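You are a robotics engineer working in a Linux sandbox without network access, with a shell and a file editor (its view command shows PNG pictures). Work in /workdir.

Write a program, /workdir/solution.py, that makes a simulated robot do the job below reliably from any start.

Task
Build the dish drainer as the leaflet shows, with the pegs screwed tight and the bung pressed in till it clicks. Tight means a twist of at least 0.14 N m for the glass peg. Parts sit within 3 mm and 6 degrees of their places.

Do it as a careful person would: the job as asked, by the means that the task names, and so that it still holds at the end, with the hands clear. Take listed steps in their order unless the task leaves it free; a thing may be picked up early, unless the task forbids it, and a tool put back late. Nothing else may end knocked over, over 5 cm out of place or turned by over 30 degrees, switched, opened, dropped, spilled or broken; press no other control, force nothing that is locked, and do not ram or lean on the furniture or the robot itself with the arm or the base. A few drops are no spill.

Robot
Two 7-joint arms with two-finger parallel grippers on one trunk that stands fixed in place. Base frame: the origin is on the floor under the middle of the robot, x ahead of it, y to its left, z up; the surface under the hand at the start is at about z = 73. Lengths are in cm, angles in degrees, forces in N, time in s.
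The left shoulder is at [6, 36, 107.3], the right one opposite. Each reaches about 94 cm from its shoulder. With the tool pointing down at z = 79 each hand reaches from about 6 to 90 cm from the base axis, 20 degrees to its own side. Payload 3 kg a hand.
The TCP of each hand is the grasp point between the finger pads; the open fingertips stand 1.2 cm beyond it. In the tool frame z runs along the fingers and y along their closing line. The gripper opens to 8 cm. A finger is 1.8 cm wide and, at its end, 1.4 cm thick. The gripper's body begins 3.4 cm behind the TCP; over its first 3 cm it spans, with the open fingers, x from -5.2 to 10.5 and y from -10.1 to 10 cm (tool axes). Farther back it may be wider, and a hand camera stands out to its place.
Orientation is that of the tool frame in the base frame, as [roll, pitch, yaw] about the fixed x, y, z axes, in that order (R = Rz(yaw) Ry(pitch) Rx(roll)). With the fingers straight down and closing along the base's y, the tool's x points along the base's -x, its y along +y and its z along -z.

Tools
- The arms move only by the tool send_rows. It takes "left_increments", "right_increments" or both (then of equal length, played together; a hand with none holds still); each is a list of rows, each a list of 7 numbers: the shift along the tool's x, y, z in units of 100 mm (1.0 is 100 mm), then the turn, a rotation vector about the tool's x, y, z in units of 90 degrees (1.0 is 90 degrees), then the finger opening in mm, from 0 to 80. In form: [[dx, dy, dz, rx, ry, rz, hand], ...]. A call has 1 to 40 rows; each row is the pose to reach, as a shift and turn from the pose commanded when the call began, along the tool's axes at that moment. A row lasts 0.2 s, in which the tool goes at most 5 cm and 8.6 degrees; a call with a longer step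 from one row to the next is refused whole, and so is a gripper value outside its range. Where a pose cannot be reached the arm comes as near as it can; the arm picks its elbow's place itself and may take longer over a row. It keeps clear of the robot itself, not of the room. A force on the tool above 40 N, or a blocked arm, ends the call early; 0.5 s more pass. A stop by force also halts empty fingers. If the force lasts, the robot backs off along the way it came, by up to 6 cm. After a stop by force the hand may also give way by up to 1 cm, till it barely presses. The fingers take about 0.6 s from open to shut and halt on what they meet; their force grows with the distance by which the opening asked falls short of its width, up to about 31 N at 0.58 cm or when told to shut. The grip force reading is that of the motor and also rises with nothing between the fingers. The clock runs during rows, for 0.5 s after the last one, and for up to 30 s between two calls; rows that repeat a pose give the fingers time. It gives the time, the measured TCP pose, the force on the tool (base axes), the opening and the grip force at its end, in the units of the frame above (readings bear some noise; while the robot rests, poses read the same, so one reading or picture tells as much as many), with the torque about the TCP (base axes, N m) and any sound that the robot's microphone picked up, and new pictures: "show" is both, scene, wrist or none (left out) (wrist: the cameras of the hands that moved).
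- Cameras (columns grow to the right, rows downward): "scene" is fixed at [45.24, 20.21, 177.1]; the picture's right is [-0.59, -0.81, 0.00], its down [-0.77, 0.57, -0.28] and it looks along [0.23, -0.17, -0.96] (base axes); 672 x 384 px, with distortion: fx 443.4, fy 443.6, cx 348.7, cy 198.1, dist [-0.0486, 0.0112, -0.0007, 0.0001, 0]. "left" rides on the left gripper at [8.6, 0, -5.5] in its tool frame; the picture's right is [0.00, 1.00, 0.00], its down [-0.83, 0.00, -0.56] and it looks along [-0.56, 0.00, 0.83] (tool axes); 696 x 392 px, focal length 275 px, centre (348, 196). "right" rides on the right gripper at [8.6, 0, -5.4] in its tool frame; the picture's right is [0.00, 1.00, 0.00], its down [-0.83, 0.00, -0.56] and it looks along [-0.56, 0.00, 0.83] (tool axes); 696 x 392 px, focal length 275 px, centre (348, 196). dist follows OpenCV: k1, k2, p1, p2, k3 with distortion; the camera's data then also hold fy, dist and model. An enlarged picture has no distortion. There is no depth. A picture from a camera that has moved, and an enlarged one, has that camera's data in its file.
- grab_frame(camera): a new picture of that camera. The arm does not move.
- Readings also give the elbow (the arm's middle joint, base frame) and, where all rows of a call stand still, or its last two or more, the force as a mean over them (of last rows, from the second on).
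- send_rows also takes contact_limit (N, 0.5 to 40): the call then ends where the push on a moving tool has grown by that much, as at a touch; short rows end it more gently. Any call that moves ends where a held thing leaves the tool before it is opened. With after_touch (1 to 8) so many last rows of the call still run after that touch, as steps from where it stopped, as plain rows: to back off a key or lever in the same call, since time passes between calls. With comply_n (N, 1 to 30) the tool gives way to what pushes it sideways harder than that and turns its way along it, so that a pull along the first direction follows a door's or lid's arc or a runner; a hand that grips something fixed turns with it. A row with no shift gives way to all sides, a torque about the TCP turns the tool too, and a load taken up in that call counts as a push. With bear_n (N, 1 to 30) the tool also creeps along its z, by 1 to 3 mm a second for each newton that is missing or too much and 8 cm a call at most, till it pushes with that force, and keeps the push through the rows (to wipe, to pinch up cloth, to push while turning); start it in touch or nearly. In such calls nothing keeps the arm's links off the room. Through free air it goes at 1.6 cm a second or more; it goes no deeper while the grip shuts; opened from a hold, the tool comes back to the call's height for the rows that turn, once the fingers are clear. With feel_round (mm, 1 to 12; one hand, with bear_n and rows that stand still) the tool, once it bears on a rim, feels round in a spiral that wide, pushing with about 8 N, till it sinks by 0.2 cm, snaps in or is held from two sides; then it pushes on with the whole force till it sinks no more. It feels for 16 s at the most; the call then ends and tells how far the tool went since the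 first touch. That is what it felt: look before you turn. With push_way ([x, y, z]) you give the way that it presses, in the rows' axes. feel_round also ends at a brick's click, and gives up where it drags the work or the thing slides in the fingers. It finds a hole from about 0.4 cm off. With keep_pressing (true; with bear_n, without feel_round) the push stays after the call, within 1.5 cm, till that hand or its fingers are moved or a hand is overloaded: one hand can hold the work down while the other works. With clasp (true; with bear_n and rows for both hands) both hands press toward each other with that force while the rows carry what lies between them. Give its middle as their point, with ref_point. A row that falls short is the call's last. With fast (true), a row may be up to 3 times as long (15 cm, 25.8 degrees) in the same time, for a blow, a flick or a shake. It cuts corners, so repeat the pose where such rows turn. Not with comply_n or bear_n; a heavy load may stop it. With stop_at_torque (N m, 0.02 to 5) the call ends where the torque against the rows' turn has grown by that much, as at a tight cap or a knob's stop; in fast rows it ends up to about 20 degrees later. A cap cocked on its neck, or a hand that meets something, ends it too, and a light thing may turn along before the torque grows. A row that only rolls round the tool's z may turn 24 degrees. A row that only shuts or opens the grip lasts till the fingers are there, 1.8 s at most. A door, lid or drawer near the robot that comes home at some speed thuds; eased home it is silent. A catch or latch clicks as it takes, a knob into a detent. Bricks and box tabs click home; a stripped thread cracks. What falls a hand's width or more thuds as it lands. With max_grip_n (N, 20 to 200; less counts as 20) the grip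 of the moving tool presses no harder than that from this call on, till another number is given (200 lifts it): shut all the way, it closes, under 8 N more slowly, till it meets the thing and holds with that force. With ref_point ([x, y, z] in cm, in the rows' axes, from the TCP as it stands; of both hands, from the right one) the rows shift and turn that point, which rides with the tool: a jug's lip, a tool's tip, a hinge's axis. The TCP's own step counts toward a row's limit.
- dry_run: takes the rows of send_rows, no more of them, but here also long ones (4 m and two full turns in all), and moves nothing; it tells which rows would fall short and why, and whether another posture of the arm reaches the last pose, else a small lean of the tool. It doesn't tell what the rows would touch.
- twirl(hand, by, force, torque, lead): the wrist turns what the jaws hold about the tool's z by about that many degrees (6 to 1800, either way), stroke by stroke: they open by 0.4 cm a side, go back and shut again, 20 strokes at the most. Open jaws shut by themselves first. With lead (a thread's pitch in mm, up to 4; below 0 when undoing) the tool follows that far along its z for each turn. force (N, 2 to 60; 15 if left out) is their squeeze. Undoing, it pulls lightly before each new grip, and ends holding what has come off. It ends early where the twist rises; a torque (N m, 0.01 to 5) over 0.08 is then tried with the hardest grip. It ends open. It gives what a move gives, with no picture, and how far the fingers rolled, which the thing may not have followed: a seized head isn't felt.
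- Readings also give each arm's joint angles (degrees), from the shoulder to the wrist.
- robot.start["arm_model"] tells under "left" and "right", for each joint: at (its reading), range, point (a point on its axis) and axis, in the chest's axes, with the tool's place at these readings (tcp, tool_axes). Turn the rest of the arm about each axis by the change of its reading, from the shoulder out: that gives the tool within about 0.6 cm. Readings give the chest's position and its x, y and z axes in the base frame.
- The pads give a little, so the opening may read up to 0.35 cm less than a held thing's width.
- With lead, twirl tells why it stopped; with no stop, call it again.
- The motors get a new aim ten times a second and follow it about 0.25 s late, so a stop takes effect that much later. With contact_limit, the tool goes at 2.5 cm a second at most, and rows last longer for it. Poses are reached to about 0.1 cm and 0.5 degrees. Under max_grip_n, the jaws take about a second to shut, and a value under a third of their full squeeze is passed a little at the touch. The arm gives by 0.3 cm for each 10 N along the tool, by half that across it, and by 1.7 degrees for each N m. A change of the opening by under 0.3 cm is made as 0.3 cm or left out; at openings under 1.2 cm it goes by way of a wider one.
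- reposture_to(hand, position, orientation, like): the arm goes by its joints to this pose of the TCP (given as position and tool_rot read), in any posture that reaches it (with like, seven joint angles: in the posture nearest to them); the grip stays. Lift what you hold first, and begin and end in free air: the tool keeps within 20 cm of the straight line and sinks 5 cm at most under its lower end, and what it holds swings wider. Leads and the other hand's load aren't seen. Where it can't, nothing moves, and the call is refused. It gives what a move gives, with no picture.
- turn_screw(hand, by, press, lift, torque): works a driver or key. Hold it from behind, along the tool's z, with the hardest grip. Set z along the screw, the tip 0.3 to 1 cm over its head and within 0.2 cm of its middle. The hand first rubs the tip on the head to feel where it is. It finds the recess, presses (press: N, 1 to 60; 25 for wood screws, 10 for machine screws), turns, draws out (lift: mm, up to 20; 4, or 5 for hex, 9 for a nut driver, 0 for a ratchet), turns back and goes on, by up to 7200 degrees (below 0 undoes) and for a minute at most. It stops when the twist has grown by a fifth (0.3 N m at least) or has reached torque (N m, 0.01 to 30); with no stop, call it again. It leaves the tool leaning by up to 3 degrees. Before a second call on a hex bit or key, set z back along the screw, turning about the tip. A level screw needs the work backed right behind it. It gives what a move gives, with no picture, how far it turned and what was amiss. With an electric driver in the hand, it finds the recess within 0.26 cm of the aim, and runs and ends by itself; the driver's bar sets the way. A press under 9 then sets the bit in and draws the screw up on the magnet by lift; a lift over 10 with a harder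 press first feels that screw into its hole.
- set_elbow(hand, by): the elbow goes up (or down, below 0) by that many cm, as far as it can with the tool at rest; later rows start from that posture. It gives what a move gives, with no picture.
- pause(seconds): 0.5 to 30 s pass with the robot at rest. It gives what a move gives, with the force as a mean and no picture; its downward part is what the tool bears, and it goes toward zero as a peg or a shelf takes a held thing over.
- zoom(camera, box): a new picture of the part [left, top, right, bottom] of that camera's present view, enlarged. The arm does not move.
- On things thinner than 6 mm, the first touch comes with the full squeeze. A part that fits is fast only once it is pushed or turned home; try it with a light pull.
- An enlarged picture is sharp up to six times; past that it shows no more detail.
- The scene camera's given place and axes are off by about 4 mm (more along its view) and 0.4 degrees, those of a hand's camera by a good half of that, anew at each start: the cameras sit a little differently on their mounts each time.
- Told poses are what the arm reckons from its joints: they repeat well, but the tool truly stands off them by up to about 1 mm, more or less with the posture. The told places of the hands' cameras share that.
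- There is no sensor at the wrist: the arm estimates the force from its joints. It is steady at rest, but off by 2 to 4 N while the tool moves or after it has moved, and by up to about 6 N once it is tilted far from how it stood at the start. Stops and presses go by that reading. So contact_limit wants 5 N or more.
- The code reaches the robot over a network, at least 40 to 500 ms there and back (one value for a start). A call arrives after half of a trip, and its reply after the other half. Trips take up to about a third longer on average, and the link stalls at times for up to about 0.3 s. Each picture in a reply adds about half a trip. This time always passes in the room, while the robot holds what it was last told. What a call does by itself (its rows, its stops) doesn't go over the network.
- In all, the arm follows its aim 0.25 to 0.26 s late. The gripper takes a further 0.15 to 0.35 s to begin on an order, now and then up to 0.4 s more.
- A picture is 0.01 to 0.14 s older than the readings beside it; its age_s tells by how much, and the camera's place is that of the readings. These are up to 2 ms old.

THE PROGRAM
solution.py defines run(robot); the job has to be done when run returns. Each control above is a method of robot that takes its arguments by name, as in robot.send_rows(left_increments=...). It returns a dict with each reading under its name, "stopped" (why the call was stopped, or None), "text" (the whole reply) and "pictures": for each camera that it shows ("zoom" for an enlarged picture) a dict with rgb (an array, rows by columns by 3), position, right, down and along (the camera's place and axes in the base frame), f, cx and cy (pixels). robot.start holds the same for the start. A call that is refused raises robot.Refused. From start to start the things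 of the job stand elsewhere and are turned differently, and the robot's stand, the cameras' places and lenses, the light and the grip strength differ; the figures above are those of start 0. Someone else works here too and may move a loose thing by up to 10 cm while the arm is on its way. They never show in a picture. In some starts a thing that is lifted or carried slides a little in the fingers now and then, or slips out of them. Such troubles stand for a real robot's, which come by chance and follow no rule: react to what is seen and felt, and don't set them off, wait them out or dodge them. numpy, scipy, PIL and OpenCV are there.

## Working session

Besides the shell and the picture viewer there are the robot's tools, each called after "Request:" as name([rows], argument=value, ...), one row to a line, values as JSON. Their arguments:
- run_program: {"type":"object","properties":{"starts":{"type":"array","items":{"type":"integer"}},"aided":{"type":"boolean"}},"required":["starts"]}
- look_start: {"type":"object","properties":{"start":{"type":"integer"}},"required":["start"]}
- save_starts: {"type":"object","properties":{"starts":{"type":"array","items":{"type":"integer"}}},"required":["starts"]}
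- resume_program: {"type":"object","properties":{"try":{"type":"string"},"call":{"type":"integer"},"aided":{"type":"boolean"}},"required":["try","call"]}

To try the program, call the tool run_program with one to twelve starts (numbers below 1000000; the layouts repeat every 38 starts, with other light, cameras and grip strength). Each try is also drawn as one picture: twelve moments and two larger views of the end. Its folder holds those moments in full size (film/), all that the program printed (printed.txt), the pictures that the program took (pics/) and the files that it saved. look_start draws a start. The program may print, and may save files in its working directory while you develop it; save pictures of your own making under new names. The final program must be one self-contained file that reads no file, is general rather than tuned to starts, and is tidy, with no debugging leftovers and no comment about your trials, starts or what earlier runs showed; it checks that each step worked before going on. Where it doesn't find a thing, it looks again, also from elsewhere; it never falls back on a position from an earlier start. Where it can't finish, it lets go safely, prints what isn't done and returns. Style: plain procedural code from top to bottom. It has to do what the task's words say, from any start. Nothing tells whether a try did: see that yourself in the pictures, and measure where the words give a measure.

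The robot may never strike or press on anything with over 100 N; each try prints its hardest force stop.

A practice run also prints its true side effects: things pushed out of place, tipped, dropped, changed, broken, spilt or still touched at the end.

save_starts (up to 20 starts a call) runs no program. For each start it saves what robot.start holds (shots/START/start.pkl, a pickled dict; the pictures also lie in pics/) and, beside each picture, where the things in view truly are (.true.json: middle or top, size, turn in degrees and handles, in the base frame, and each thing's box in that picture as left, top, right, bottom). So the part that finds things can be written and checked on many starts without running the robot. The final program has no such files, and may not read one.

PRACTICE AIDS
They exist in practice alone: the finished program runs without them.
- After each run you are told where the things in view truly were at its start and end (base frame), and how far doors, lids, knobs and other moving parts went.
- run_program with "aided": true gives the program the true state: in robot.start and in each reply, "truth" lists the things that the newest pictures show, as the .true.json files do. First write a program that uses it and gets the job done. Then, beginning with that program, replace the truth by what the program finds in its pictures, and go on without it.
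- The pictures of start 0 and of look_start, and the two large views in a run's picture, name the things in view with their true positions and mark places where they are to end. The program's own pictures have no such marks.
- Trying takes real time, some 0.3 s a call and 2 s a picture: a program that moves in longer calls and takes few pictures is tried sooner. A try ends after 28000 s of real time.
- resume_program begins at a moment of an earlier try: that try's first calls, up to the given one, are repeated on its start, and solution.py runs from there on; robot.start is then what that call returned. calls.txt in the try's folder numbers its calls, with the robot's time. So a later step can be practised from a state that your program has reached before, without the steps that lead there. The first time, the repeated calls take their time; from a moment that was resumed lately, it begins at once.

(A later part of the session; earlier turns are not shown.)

```bash
cd /workdir; ls; wc -l src/*.py
```

```text
build.py
e1.py
e10.py
e11.py
e12.py
e13.py
e2.py
e3.py
e4.py
e5.py
e6.py
e7.py
e8.py
e9.py
ed.py
efull.py
ev.sh
ev2.sh
geo.py
lg.sh
lib0.py
lib1.py
mock.py
mont.py
pics
runs
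shots
solution.py
src
start0
t1.py
t10.py
t11.py
t12.py
t13.py
t14.py
t15.py
t16.py
t17.py
t18.py
t19.py
t2.py
t20.py
t21.py
t22.py
t23.py
t24.py
t25.py
t26.py
t27.py
t28.py
t29.py
t3.py
t30.py
t31.py
t32.py
t33.py
t34.py
t35.py
t36.py
t37.py
t38.py
t39.py
t4.py
t40.py
t41.py
t42.py
t43.py
t44.py
t45.py
t46.py
t47.py
t48.py
t49.py
t5.py
t50.py
t6.py
t7.py
t8.py
t9.py
v
   94 src/10_head.py
  128 src/15_parts.py
  261 src/20_vision.py
  134 src/30_motion.py
  115 src/35_room.py
  137 src/40_look.py
  275 src/45_find.py
  105 src/50_plan.py
  227 src/60_handle.py
  334 src/70_fit.py
   48 src/80_run.py
   18 src/90_dbg.py
    6 src/91_dev.py
 1882 total
```

```bash
cd /workdir; cat src/10_head.py src/15_parts.py src/20_vision.py
```

```text
"""Builds the dish drainer: rails, pegs, hoops, bung, cutlery holder, divider.

Lengths are in cm, angles in degrees, poses are 4 x 4 matrices in the robot's base frame.
"""
import itertools
import re

import cv2
import numpy as np
from scipy.spatial.transform import Rotation

HANDS = ("left", "right")
UP = np.array([0.0, 0.0, 1.0])
S = {}  # the robot, its last readings and what is known of the things on the table


# ---------------------------------------------------------------- poses

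def turn(axis, degrees):
    T = np.eye(4)
    axis = np.eye(3)["xyz".index(axis)] if isinstance(axis, str) else axis
    T[:3, :3] = Rotation.from_rotvec(np.radians(degrees) * axis).as_matrix()
    return T


def shift(x, y, z):
    T = np.eye(4)
    T[:3, 3] = x, y, z
    return T


def inv(T):
    out = np.eye(4)
    out[:3, :3] = T[:3, :3].T
    out[:3, 3] = -T[:3, :3].T @ T[:3, 3]
    return out


def carry(T, points):
    return np.asarray(points, float) @ T[:3, :3].T + T[:3, 3]


def nudge(x):
    """The pose of a shift x[:3] and a rotation vector x[3:]."""
    T = shift(*x[:3])
    T[:3, :3] = Rotation.from_rotvec(np.radians(x[3:6])).as_matrix()
    return T


def as_six(T):
    return np.r_[T[:3, 3], Rotation.from_matrix(T[:3, :3]).as_rotvec(degrees=True)]


def unit(v):
    return v / (np.linalg.norm(v, axis=-1, keepdims=True) + 1e-12)


def angle(a, b):
    return np.degrees(np.arccos(np.clip(unit(a) @ unit(b), -1, 1)))


def heading(v):
    return np.degrees(np.arctan2(v[1], v[0]))


def wrap(degrees):
    return (degrees + 180) % 360 - 180


DOWN = turn("y", 180)  # the tool pointing down, its camera on the robot's side


# ---------------------------------------------------------------- shapes, as convex sets of corners

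def block(xs, ys, zs):
    return np.array(list(itertools.product(xs, ys, zs)), float)


def circle(radius, z, n=32):
    a = np.linspace(0, 2 * np.pi, n, endpoint=False)
    return np.c_[radius * np.cos(a), radius * np.sin(a), np.full(n, z)]


def lathe(*profile):
    return np.vstack([circle(radius, z) for radius, z in profile])


def rounded(half_x, half_y, radius, z):
    a = np.radians(np.add.outer([0, 90, 180, 270], np.linspace(0, 90, 6)))
    x = np.array([[1], [-1], [-1], [1]]) * (half_x - radius) + radius * np.cos(a)
    y = np.array([[1], [1], [-1], [-1]]) * (half_y - radius) + radius * np.sin(a)
    return np.c_[x.ravel(), y.ravel(), np.full(x.size, z)]




# ---------------------------------------------------------------- the kit
# A part's frame has z up as it is fitted, and its origin in the middle of its underside. The base's frame
# has x toward the leaflet and y toward the hoops; its origin lies on the parts board. The board's frame is
# where the base stood at first.

BOARD_THICKNESS, TRAY_FLOOR = 1.0, 0.6
STUD_X, STUD_Y, STUD_TOP, BOSS_TOP = 5.5, (-6.8, 13.8), 4.5, 1.6
RAIL_TOP = BOSS_TOP + 2.0
HOOP_HOLES = (-6.4, -3.2, 0.0, 3.2, 6.4)
DRAIN = (-5.8, -12.2, 1.57)
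FRAME = (2.82, -11.98)
BOARD = block((-14, 16), (-38, 38), (-BOARD_THICKNESS, 0))
TABLE = block((-43, 38), (-60, 60), (-BOARD_THICKNESS,))
WALL_Y = -63.0

DRAIN_RIM = (circle(0.72, DRAIN[2]) + (DRAIN[0], DRAIN[1], 0), UP, "hole")
FRAME_RIM = (rounded(4.33, 2.92, 0.01, 1.75) + (*FRAME, 0), UP, "hole")
BASE = {"pieces": [(np.vstack([rounded(9.5, 16.0, 1.38, z) for z in (0.53, 1.73)]), "white")], "rims": [DRAIN_RIM]}


def walls(x, y, half_x, half_y, thickness, top):
    xs, ys = x + np.array([-half_x, half_x]), y + np.array([-half_y, half_y])
    return ([block((a, a - np.sign(a - x) * thickness), ys, (0, top)) for a in xs]
            + [block(xs, (b, b - np.sign(b - y) * thickness), (0, top)) for b in ys])


TRAY = block((-9.5, 9.5), (-16, 16), (0, TRAY_FLOOR))
ON_BASE = (
    walls(0, 0, 9.5, 16.0, 0.5, 1.75) + walls(*FRAME, 4.65, 3.25, 0.3, 1.75)
    + [lathe((1.3, 0), (1.3, DRAIN[2])) + (DRAIN[0], DRAIN[1], 0)]
    + [lathe((radius, 0), (radius, top)) + (x, y, 0) for x in (STUD_X, -STUD_X) for y in STUD_Y
       for radius, top in ((0.9, BOSS_TOP), (0.3, STUD_TOP))])
STANDS = [block((x - 1.0, x + 1.0), (19.5, 36.5), (0, 2.0)) for x in (2.5, 13.5)] + [
    block((-8.3, -6.3), (19.8, 25.8), (0, 2.6))]
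SLOTS = {"hoop": [shift(8, 21.6 + 3.2 * k, 0.5) for k in range(5)], "divider": [shift(-7.3, 22.8, 0) @ turn("z", 90)]}
ON_BOARD = (
    STANDS + [lathe((1.3, 0), (1.3, 0.9)) + (12.8, -33.5, 0)]
    # the pins on which the pegs stand
    + [lathe((0.2, 0), (0.2, 0.6)) + (-10.5 + 5.8 * k, -33.5, 0) for k in range(4)]
    # the leaflet, which leans back, and the wall
    + [block((x, 40), (-22, 22), (0, 1.55 * (x - 17.5))) for x in np.arange(18.3, 36)]
    + [block((-70, 60), (WALL_Y - 20, WALL_Y + 1), (0, 45))])


def hoop_pieces(half=5.5, height=8.23, bend=2.0, rod=0.285):
    path = [(half, 0.0, 0.0)] + [(half - bend + bend * np.cos(a), height - bend + bend * np.sin(a), a)
                                 for a in np.radians(np.linspace(0, 90, 5))]
    path += [(-x, z, np.pi - a) for x, z, a in path[::-1]]
    ring = circle(rod, 0, 12)
    rings = [np.c_[x + ring[:, 0] * np.cos(a), ring[:, 1], z + ring[:, 0] * np.sin(a)] for x, z, a in path]
    return [(np.vstack(rings[i:i + 2]), "dark") for i in range(len(rings) - 1)]


def rail_holes():
    top = [(circle(0.32, 2.0) + (x, 0, 0), UP, "hole") for x in HOOP_HOLES + (-10.3, 10.3)]
    return top + [(circle(0.32, 0.0) + (x, 0, 0), -UP, "hole") for x in (-10.3, 10.3)]


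# rests: the turns from upright in which the part stays put; twins: how many turns about z look alike
UPRIGHT, FLIPPED = np.eye(4), turn("x", 180)
KIT = {
    "rail": {"count": 2, "twins": 2, "rests": [UPRIGHT, turn("x", 90), FLIPPED, turn("y", -90)], "rims": rail_holes(),
             "pieces": [(block((-11.5, 11.5), (-1.1, 1.1), (0, 2.0)), "wood")]},
    "peg": {"count": 4, "twins": 24, "rests": [UPRIGHT, turn("y", 90)],
            "rims": [(circle(0.8, 8.6), UP, "crease")],
            "pieces": [(lathe((0.8, 0), (0.9, 0.9), (0.9, 7.2)), "wood"),
                       (lathe((0.92, 7.2), (0.92, 8.3), (0.8, 8.6)), "mint")]},
    "hoop": {"count": 5, "twins": 2, "rests": [UPRIGHT, turn("x", 90)], "pieces": hoop_pieces()},
    "bung": {"count": 1, "twins": 24, "rests": [UPRIGHT, turn("y", 90), FLIPPED],
             "rims": [(circle(1.04, 2.2), UP, "crease"), (circle(0.58, 0), -UP, "crease")],
             "pieces": [(lathe((0.58, 0), (0.69, 0.12), (0.69, 0.8)), "orange"),
                        (lathe((1.2, 0.8), (1.2, 2.0), (1.04, 2.2)), "orange")]},
    "holder": {"count": 1, "twins": 2, "rests": [UPRIGHT, turn("x", 90), turn("y", 90), FLIPPED],
               "rims": [(rounded(3.89, 2.54, 0.38, 8.95), UP, "hole")],
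               "pieces": [(np.vstack([rounded(4.17, 2.8, 0.62, z) for z in (0, 8.95)]), "green")],
               "shell": walls(0, 0, 4.17, 2.8, 0.5, 8.95) + [block((-4, 4), (-2.6, 2.6), (0, 0.4))]},
    "divider": {"count": 1, "twins": 2, "rests": [UPRIGHT, turn("x", 90)],
                "pieces": [(block((-2.45, 2.45), (-0.2, 0.2), (0, 10.4)), "pale")]},
}

# places on a finger's pad, as x and z in the tool's frame; with TIP the fingertips go down till they touch
PAD = [(0, 0.3), (0, 0.6), (0, 0.95), (0.45, 0.6), (-0.45, 0.6), (0.45, 0.9), (-0.45, 0.9), (0.7, 1.05), (-0.7, 1.05)]
TIP = [(0, 1.1)]

# Where a part may be gripped: the point between the pads, the closing line, the part's width there, the fingers'
# opening, their widest slant from the part's z, the places on the pad that may serve, and the grip's cost.
HOLDS = {
    "rail": ([((s, 0, 1.2), "y", 2.2, 3.6, 38, PAD[:2], (s / 3.5) ** 2) for s in np.arange(-9, 9.1, 1.5)]
             + [((s, 0, 1.0), closing, width, width + 1.4, 180, PAD[:3], 6 + s / 2)
                for s in (0, 10) for closing, width in (("y", 2.2), ("z", 2.0))]),
    "peg": [((0, 0, z), "y", 1.8, 3.2, 90, PAD[:3], cost) for z, cost in ((7.2, 0), (4.3, 4), (1.8, 6))],
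    "hoop": ([((s, 0, 8.23), "y", 0.57, opening, 38, PAD[:1], s ** 2 / 2 + cost)
              for s in (-2, -1, 0, 1, 2) for opening, cost in ((2.0, 0), (1.3, 2))]
             + [((s, 0, 8.23), "z", 0.57, 2.0, 38, TIP, 1 + abs(s)) for s in (-2.5, 0, 2.5)]
             + [((s, 0, z), "x", 0.57, 2.0, 90, TIP, 7) for s in (-5.5, 5.5) for z in (1.5, 5.2)]),
    "bung": [((0, 0, 1.4), "y", 2.4, 3.6, 180, PAD[:7], 0), ((0, 0, 1.4), "y", 2.4, 3.0, 135, PAD, 4),
             ((0, 0, 1.1), "z", 2.2, 3.4, 0, PAD[:3], 1)],
    "holder": ([((s, 0, 8.1), "y", 5.6, 7.2, 90, PAD[:2], abs(s) / 2) for s in (-3, -1.5, 0, 1.5, 3)]
               + [((s, 0, 0.9), "y", 5.6, 7.2, 180, PAD[:1], 3) for s in (-3, 0, 3)]
               + [((s, y, 8.1), "x", 0.3, 2.0, 53, PAD[:1], 4) for s in (-4.06, 4.06) for y in (-1.0, 1.0)]),
    "divider": ([((0, 0, 9.9), "x", 4.9, 6.3, 90, PAD[:7], 0)]
                + [((s, 0, 9.8), "y", 0.4, 2.0, 53, PAD[:2], 4 + abs(s) / 2) for s in (-1.5, 0, 1.5)]
                + [((0, 0, z), "x", 4.9, 6.3, 90, TIP, 3 + abs(z - 5.2) / 2) for z in (1.2, 5.2, 9.2)]),
}


def corners_of(kind):
    return np.vstack([corners for corners, _ in KIT[kind]["pieces"]])


def middle_of(kind):
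    return (corners_of(kind).min(0) + corners_of(kind).max(0)) / 2


def pieces_of(part):
    return [carry(part["pose"], corners) for corners, _ in KIT[part["kind"]]["pieces"]]


def centre_of(part):
    return carry(part["pose"], middle_of(part["kind"]))


def resting(kind, rest, x, y, level):
    """The pose of a part that lies turned by `rest` on that level, with its middle over (x, y)."""
    T = rest @ shift(*-middle_of(kind))
    return shift(x, y, level - carry(T, corners_of(kind))[:, 2].min()) @ T
# ---------------------------------------------------------------- pictures

# hue of each material against white, as log red/green and log blue/green, and the spread of each
HUES = {"wood": (0.32, -0.50, 0.20, 0.20), "mint": (-0.30, -0.18, 0.10, 0.10), "green": (-0.42, -0.28, 0.17, 0.15),
        "orange": (0.75, -0.80, 0.24, 0.50), "board": (-0.14, 0.10, 0.07, 0.07), "white": (0.0, 0.0, 0.08, 0.08)}


def camera_pose(picture):
    T = shift(*picture["position"])
    T[:3, :3] = Rotation.from_matrix(np.c_[picture["right"], picture["down"], picture["along"]]).as_matrix()
    return T


def make_view(hand, picture, width):
    """A picture together with the tool pose and finger opening at which it was taken."""
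    return {"hand": hand, "rgb": picture["rgb"].astype(np.float32), "f": picture["f"], "width": width,
            "centre": np.array([picture["cx"], picture["cy"]]) - 0.5,
            "tool": camera_pose(picture) @ inv(S["told_mount"][hand])}


def eye(view):
    return view["tool"] @ S["mount"][view["hand"]]


def project(view, points, camera=None):
    q = carry(inv(eye(view) if camera is None else camera), points)
    return view["centre"] + view["f"] * q[..., :2] / np.maximum(q[..., 2:], 0.5)


def on_level(view, pixels, z):
    """Where the rays through these pixels meet the level z."""
    camera = eye(view)
    flat = (np.asarray(pixels, float) - view["centre"]) / view["f"]
    rays = np.concatenate([flat, np.ones_like(flat[..., :1])], -1) @ camera[:3, :3].T
    return camera[:3, 3] + rays * (z - camera[2, 3]) / np.minimum(rays[..., 2:], -1e-3)


def white_level(rgb):
    """The colour of the table top, the largest bright area above the fingers."""
    pixels = rgb[:260].reshape(-1, 3).astype(float) + 2
    return np.median(pixels[pixels.sum(1) > np.percentile(pixels.sum(1), 75)], axis=0)


def likeness(hand, rgb, material):
    """How much these colours look like the material, from 0 to 1."""
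    c = (rgb + 2) / S["white"][hand]
    level = c[..., 1]
    red, blue = np.log(c[..., 0] / level), np.log(c[..., 2] / level)
    if material == "dark":
        return np.clip((0.45 - c.max(-1)) / 0.15, 0, 1) * np.exp(-(np.hypot(red, blue) / 0.25) ** 4)
    a, b, spread_a, spread_b = HUES[material]
    if material == "green":  # it pales where it is brightly lit
        a, b = (hue * (1.25 - np.minimum(level, 0.8)) for hue in (a, b))
    like = np.exp(-0.7 * np.hypot((red - a) / spread_a, (blue - b) / spread_b) ** 4)
    if material == "white":
        like = like * np.clip((level - 0.3) / 0.15, 0, 1)
    return like


def mask_of(view, material):
    if material not in view:
        rgb = cv2.GaussianBlur(view["rgb"], (0, 0), 0.8)
        view[material] = likeness(view["hand"], rgb, material)
        if material == "dark":  # a rod is darker than what lies on both sides of it, a shadow is not
            around = cv2.morphologyEx(rgb.sum(2), cv2.MORPH_CLOSE, np.ones((int(view["f"] / 40) * 2 + 1,) * 2))
            view[material] *= np.clip((0.8 - rgb.sum(2) / (around + 1)) / 0.2, 0, 1)
    return view[material]


def hull_of(view, corners):
    pixels = project(view, corners).astype(np.float32)
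    order = cv2.convexHull(pixels, returnPoints=False).ravel()
    return pixels[order], order


def paint(view, pieces, grow=0):
    """The pixels that these convex pieces cover."""
    canvas = np.zeros(view["rgb"].shape[:2], np.uint8)
    for corners in pieces:
        if carry(inv(eye(view)), corners)[:, 2].max() > 1:
            cv2.fillConvexPoly(canvas, np.round(hull_of(view, corners)[0] * 4).astype(np.int32), 1, shift=2)
    return cv2.dilate(canvas, np.ones((2 * grow + 1,) * 2, np.uint8)) if grow else canvas


def sample(image, pixels, fill=0):
    pixels = np.asarray(pixels, np.float32)
    out = cv2.remap(image, pixels.reshape(len(pixels), -1, 2), None, cv2.INTER_LINEAR,
                    borderMode=cv2.BORDER_CONSTANT, borderValue=fill)
    return out.reshape(pixels.shape[:-1] + image.shape[2:])


def finger_pieces(width):
    """Pads, finger ends and finger roots, in the tool's frame."""
    pieces = []
    for side in (-1, 1):
        def slab(y0, y1, z):
            return block((-0.9, 0.9), (side * (width / 2 + y0), side * (width / 2 + y1)), (z,))
        pieces += [np.vstack([slab(0.05, 1.4, 1.2), slab(0.05, 1.4, -0.6)]),
                   np.vstack([slab(0.8, 1.5, -0.6), slab(1.5, 3.0, -3.4)])]
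    return pieces


def hidden_mask(view, others=(), grow=4):
    fingers = [carry(view["tool"], piece) for piece in finger_pieces(view["width"])]
    return paint(view, fingers + list(others), grow)


def behind_stand(view, points):
    """Whether the line of sight to each point meets one of the stands on the board."""
    camera = np.float32(carry(inv(S["board"]), eye(view)[:3, 3]))
    rays = np.moveaxis(np.float32(carry(inv(S["board"]), points)) - camera, -1, 0) + 1e-9
    hidden = False
    for stand in STANDS:
        a, b = ([side / ray for side, ray in zip(corner - camera, rays)] for corner in np.float32(stand[[0, -1]]))
        hidden |= np.minimum(a, b).max(0) < np.minimum(np.maximum(a, b).min(0), 1)
    return hidden


# ---------------------------------------------------------------- fitting shapes to edges

def walk(view, T, starts, ends, inside, gap=7.0):
    """Points about `gap` pixels apart along segments, with their normals away from the pixel `inside`."""
    a, b = project(view, carry(T, starts)), project(view, carry(T, ends))
    length = np.minimum(np.linalg.norm(b - a, axis=1), 3000) + 1e-9
    reached = np.r_[0, np.cumsum(length)]
    at = np.arange(gap / 2, reached[-1], gap)
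    k = np.searchsorted(reached, at) - 1
    share = ((at - reached[k]) / length[k])[:, None]
    depth_a, depth_b = (np.maximum(carry(inv(eye(view)) @ T, p[k])[:, 2:], 0.5) for p in (starts, ends))
    share = share * depth_a / (share * depth_a + (1 - share) * depth_b)
    normals = unit((b - a)[k] @ np.array([[0, 1], [-1, 0]]))
    normals *= np.sign(np.sum(normals * (a[k] - inside), axis=1))[:, None]
    return starts[k] + share * (ends[k] - starts[k]), normals


def outline(view, shape, T, hidden):
    """The shape's visible outline and the rims of its holes: (points, normals, material) in groups."""
    groups = []
    pieces = [carry(T, corners) for corners, _ in shape["pieces"]]
    distances = [np.linalg.norm(piece.mean(0) - eye(view)[:3, 3]) for piece in pieces]
    for i, (corners, material) in enumerate(shape["pieces"]):
        if material is None:
            continue
        hull, order = hull_of(view, pieces[i])
        points, normals = walk(view, T, corners[order], corners[np.roll(order, -1)], hull.mean(0))
        if len(points):
            covered = paint(view, [pieces[j] for j, (_, its) in enumerate(shape["pieces"])
                                   if j != i and (its == material or distances[j] < distances[i])])
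            keep = sample(covered, project(view, carry(T, points)) + 2.5 * normals) == 0
            groups.append((points[keep], normals[keep], material))
    for rim, facing, material in shape.get("rims", ()):
        if unit(eye(view)[:3, 3] - carry(T, rim.mean(0))) @ T[:3, :3] @ facing > 0.3:
            middle = project(view, carry(T, rim.mean(0)))
            groups.append(walk(view, T, rim, np.roll(rim, -1, 0), middle, 4.0) + (material,))
    visible = []
    for points, normals, material in groups:
        if len(points):
            world = carry(T, points)
            pixels = project(view, world)
            keep = (sample(hidden, pixels, 1) == 0) & (carry(inv(eye(view)), world)[:, 2] > 2)
            keep &= np.all((pixels > 5) & (pixels < np.array(hidden.shape[::-1]) - 6), axis=1)
            keep &= ~behind_stand(view, world)
            if material == "white":  # it shows against the board, not against the table
                behind = carry(inv(S["board"]), on_level(view, pixels + 4 * normals, S["board"][2, 3]))
                keep &= np.all((behind > BOARD.min(0))[:, :2] & (behind < BOARD.max(0))[:, :2], axis=1)
            if keep.any():
                visible.append((points[keep], normals[keep], material))
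    return visible


def find_edges(view, pixels, normals, material, reach):
    """Offsets along the normals to the edge that has the material on its inner side; nan where there is none."""
    steps = np.arange(-reach - 3, reach + 3.01, 0.5)
    across = normals @ np.array([[0, 1], [-1, 0]])
    grid = (pixels[:, None, None] + steps[:, None, None] * normals[:, None, None]
            + np.array([-1.5, 0, 1.5])[:, None] * across[:, None, None])
    colours = sample(view["rgb"], np.clip(grid, 0, np.array(view["rgb"].shape[1::-1]) - 1)).mean(2)
    inner, outer = colours[:, :-12], colours[:, 12:]
    rise = np.sum((colours[:, 8:-4] - colours[:, 4:-8]) * unit(outer - inner), -1)
    brighter = np.log((outer.sum(-1) + 9) / (inner.sum(-1) + 9))
    if material == "hole":
        gate = np.clip(brighter / 0.15, 0, 1)
    elif material == "dark":
        gate = np.clip(brighter / 0.15, 0, 1) * likeness(view["hand"], inner, "dark")
    elif material == "white":
        gate = np.clip(-brighter / 0.15, 0, 1) * likeness(view["hand"], inner, "white")
    elif material == "crease":
        gate = 1.0
    elif material == "pale":
        gate = likeness(view["hand"], inner, "white")
    else:
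        gate = likeness(view["hand"], inner, material) * (1 - 0.8 * likeness(view["hand"], outer, material))
    strength = rise * gate / S["white"][view["hand"]][1]
    rows = np.arange(len(pixels))
    best = np.argmax(strength * np.exp(-0.5 * (steps[6:-6] / reach) ** 2), axis=1)
    found = strength[rows, best] > 0.03
    for _ in range(3):
        best = np.clip(best, 1, rise.shape[1] - 2)
        best = best - 1 + np.argmax([rise[rows, best - 1], rise[rows, best], rise[rows, best + 1]], axis=0)
    found &= (best > 0) & (best < rise.shape[1] - 1)
    best = np.clip(best, 1, rise.shape[1] - 2)
    low, peak, high = rise[rows, best - 1], rise[rows, best], rise[rows, best + 1]
    vertex = np.clip(0.5 * (high - low) / np.maximum(2 * peak - low - high, 1e-6), -1, 1)
    return np.where(found, steps[6:-6][best] + 0.5 * vertex, np.nan)


def match(view, groups, T, reach):
    """Pairs outline points with edges: (points, normals, the edges' places along the normals)."""
    points, normals, places = [np.zeros((0, 3))], [np.zeros((0, 2))], [np.zeros(0)]
    for p, n, material in groups:
        pixels = project(view, carry(T, p))
        points.append(p)
        normals.append(n)
        places.append(np.sum(pixels * n, 1) + find_edges(view, pixels, n, material, reach))
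    return np.vstack(points), np.vstack(normals), np.concatenate(places)


def misses(view, pairs, T, camera=None):
    points, normals, places = pairs
    return np.sum(project(view, carry(T, points), camera) * normals, 1) - places


def solve(errors, x, spread, scale):
    """Robust least squares on pixel errors, with x drawn toward zero by its spread."""
    for _ in range(3):
        r = errors(x)
        seen = np.isfinite(r)
        J = np.stack([(errors(x + 1e-3 * e) - r)[seen] / 1e-3 for e in np.eye(len(x))], 1)
        weights = 1 / (1 + (r[seen] / scale) ** 2) ** 2
        x = x - np.linalg.solve(J.T * weights @ J + np.diag(spread ** -2.0),
                                J.T @ (weights * r[seen]) + x / spread ** 2)
    return x


def fit(shape, T, views, spread, play=0.5, pivot=None, others=()):
    """Moves the pose T, by about `play` at most, till the shape's edges lie on those in the views.

    `spread` is how far it may shift along and turn about the axes of `pivot`. Returns the pose and the
    share of the outline that found its edge."""
    pivot = shift(*T[:3, 3]) if pivot is None else pivot
    spread = np.maximum(spread, 1e-4)
    hidden = [hidden_mask(view, others) for view in views]

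    def posed(x):
        return pivot @ nudge(x) @ inv(pivot) @ T

    def errors(x):
        return np.concatenate([misses(view, p, posed(x)) for view, p in zip(views, pairs)])

    x = np.zeros(6)
    scale = np.mean([view["f"] / np.linalg.norm(eye(view)[:3, 3] - pivot[:3, 3]) for view in views])
    for share in (1.0, 1.0, 0.5, 0.25, 0.0, 0.0):
        reach = round(max(3, max(share * play, 0.08) * scale))
        pairs = [match(view, outline(view, shape, posed(x), mask), posed(x), reach)
                 for view, mask in zip(views, hidden)]
        x = solve(errors, x, spread, 0.5 * reach)
    last = errors(x)
    for view, p in zip(views, pairs): draw(view, p, posed(x))  # dbg
    return posed(x), np.sum(np.abs(last) < max(1.2, 0.065 * scale)) / max(len(last), 15)
```

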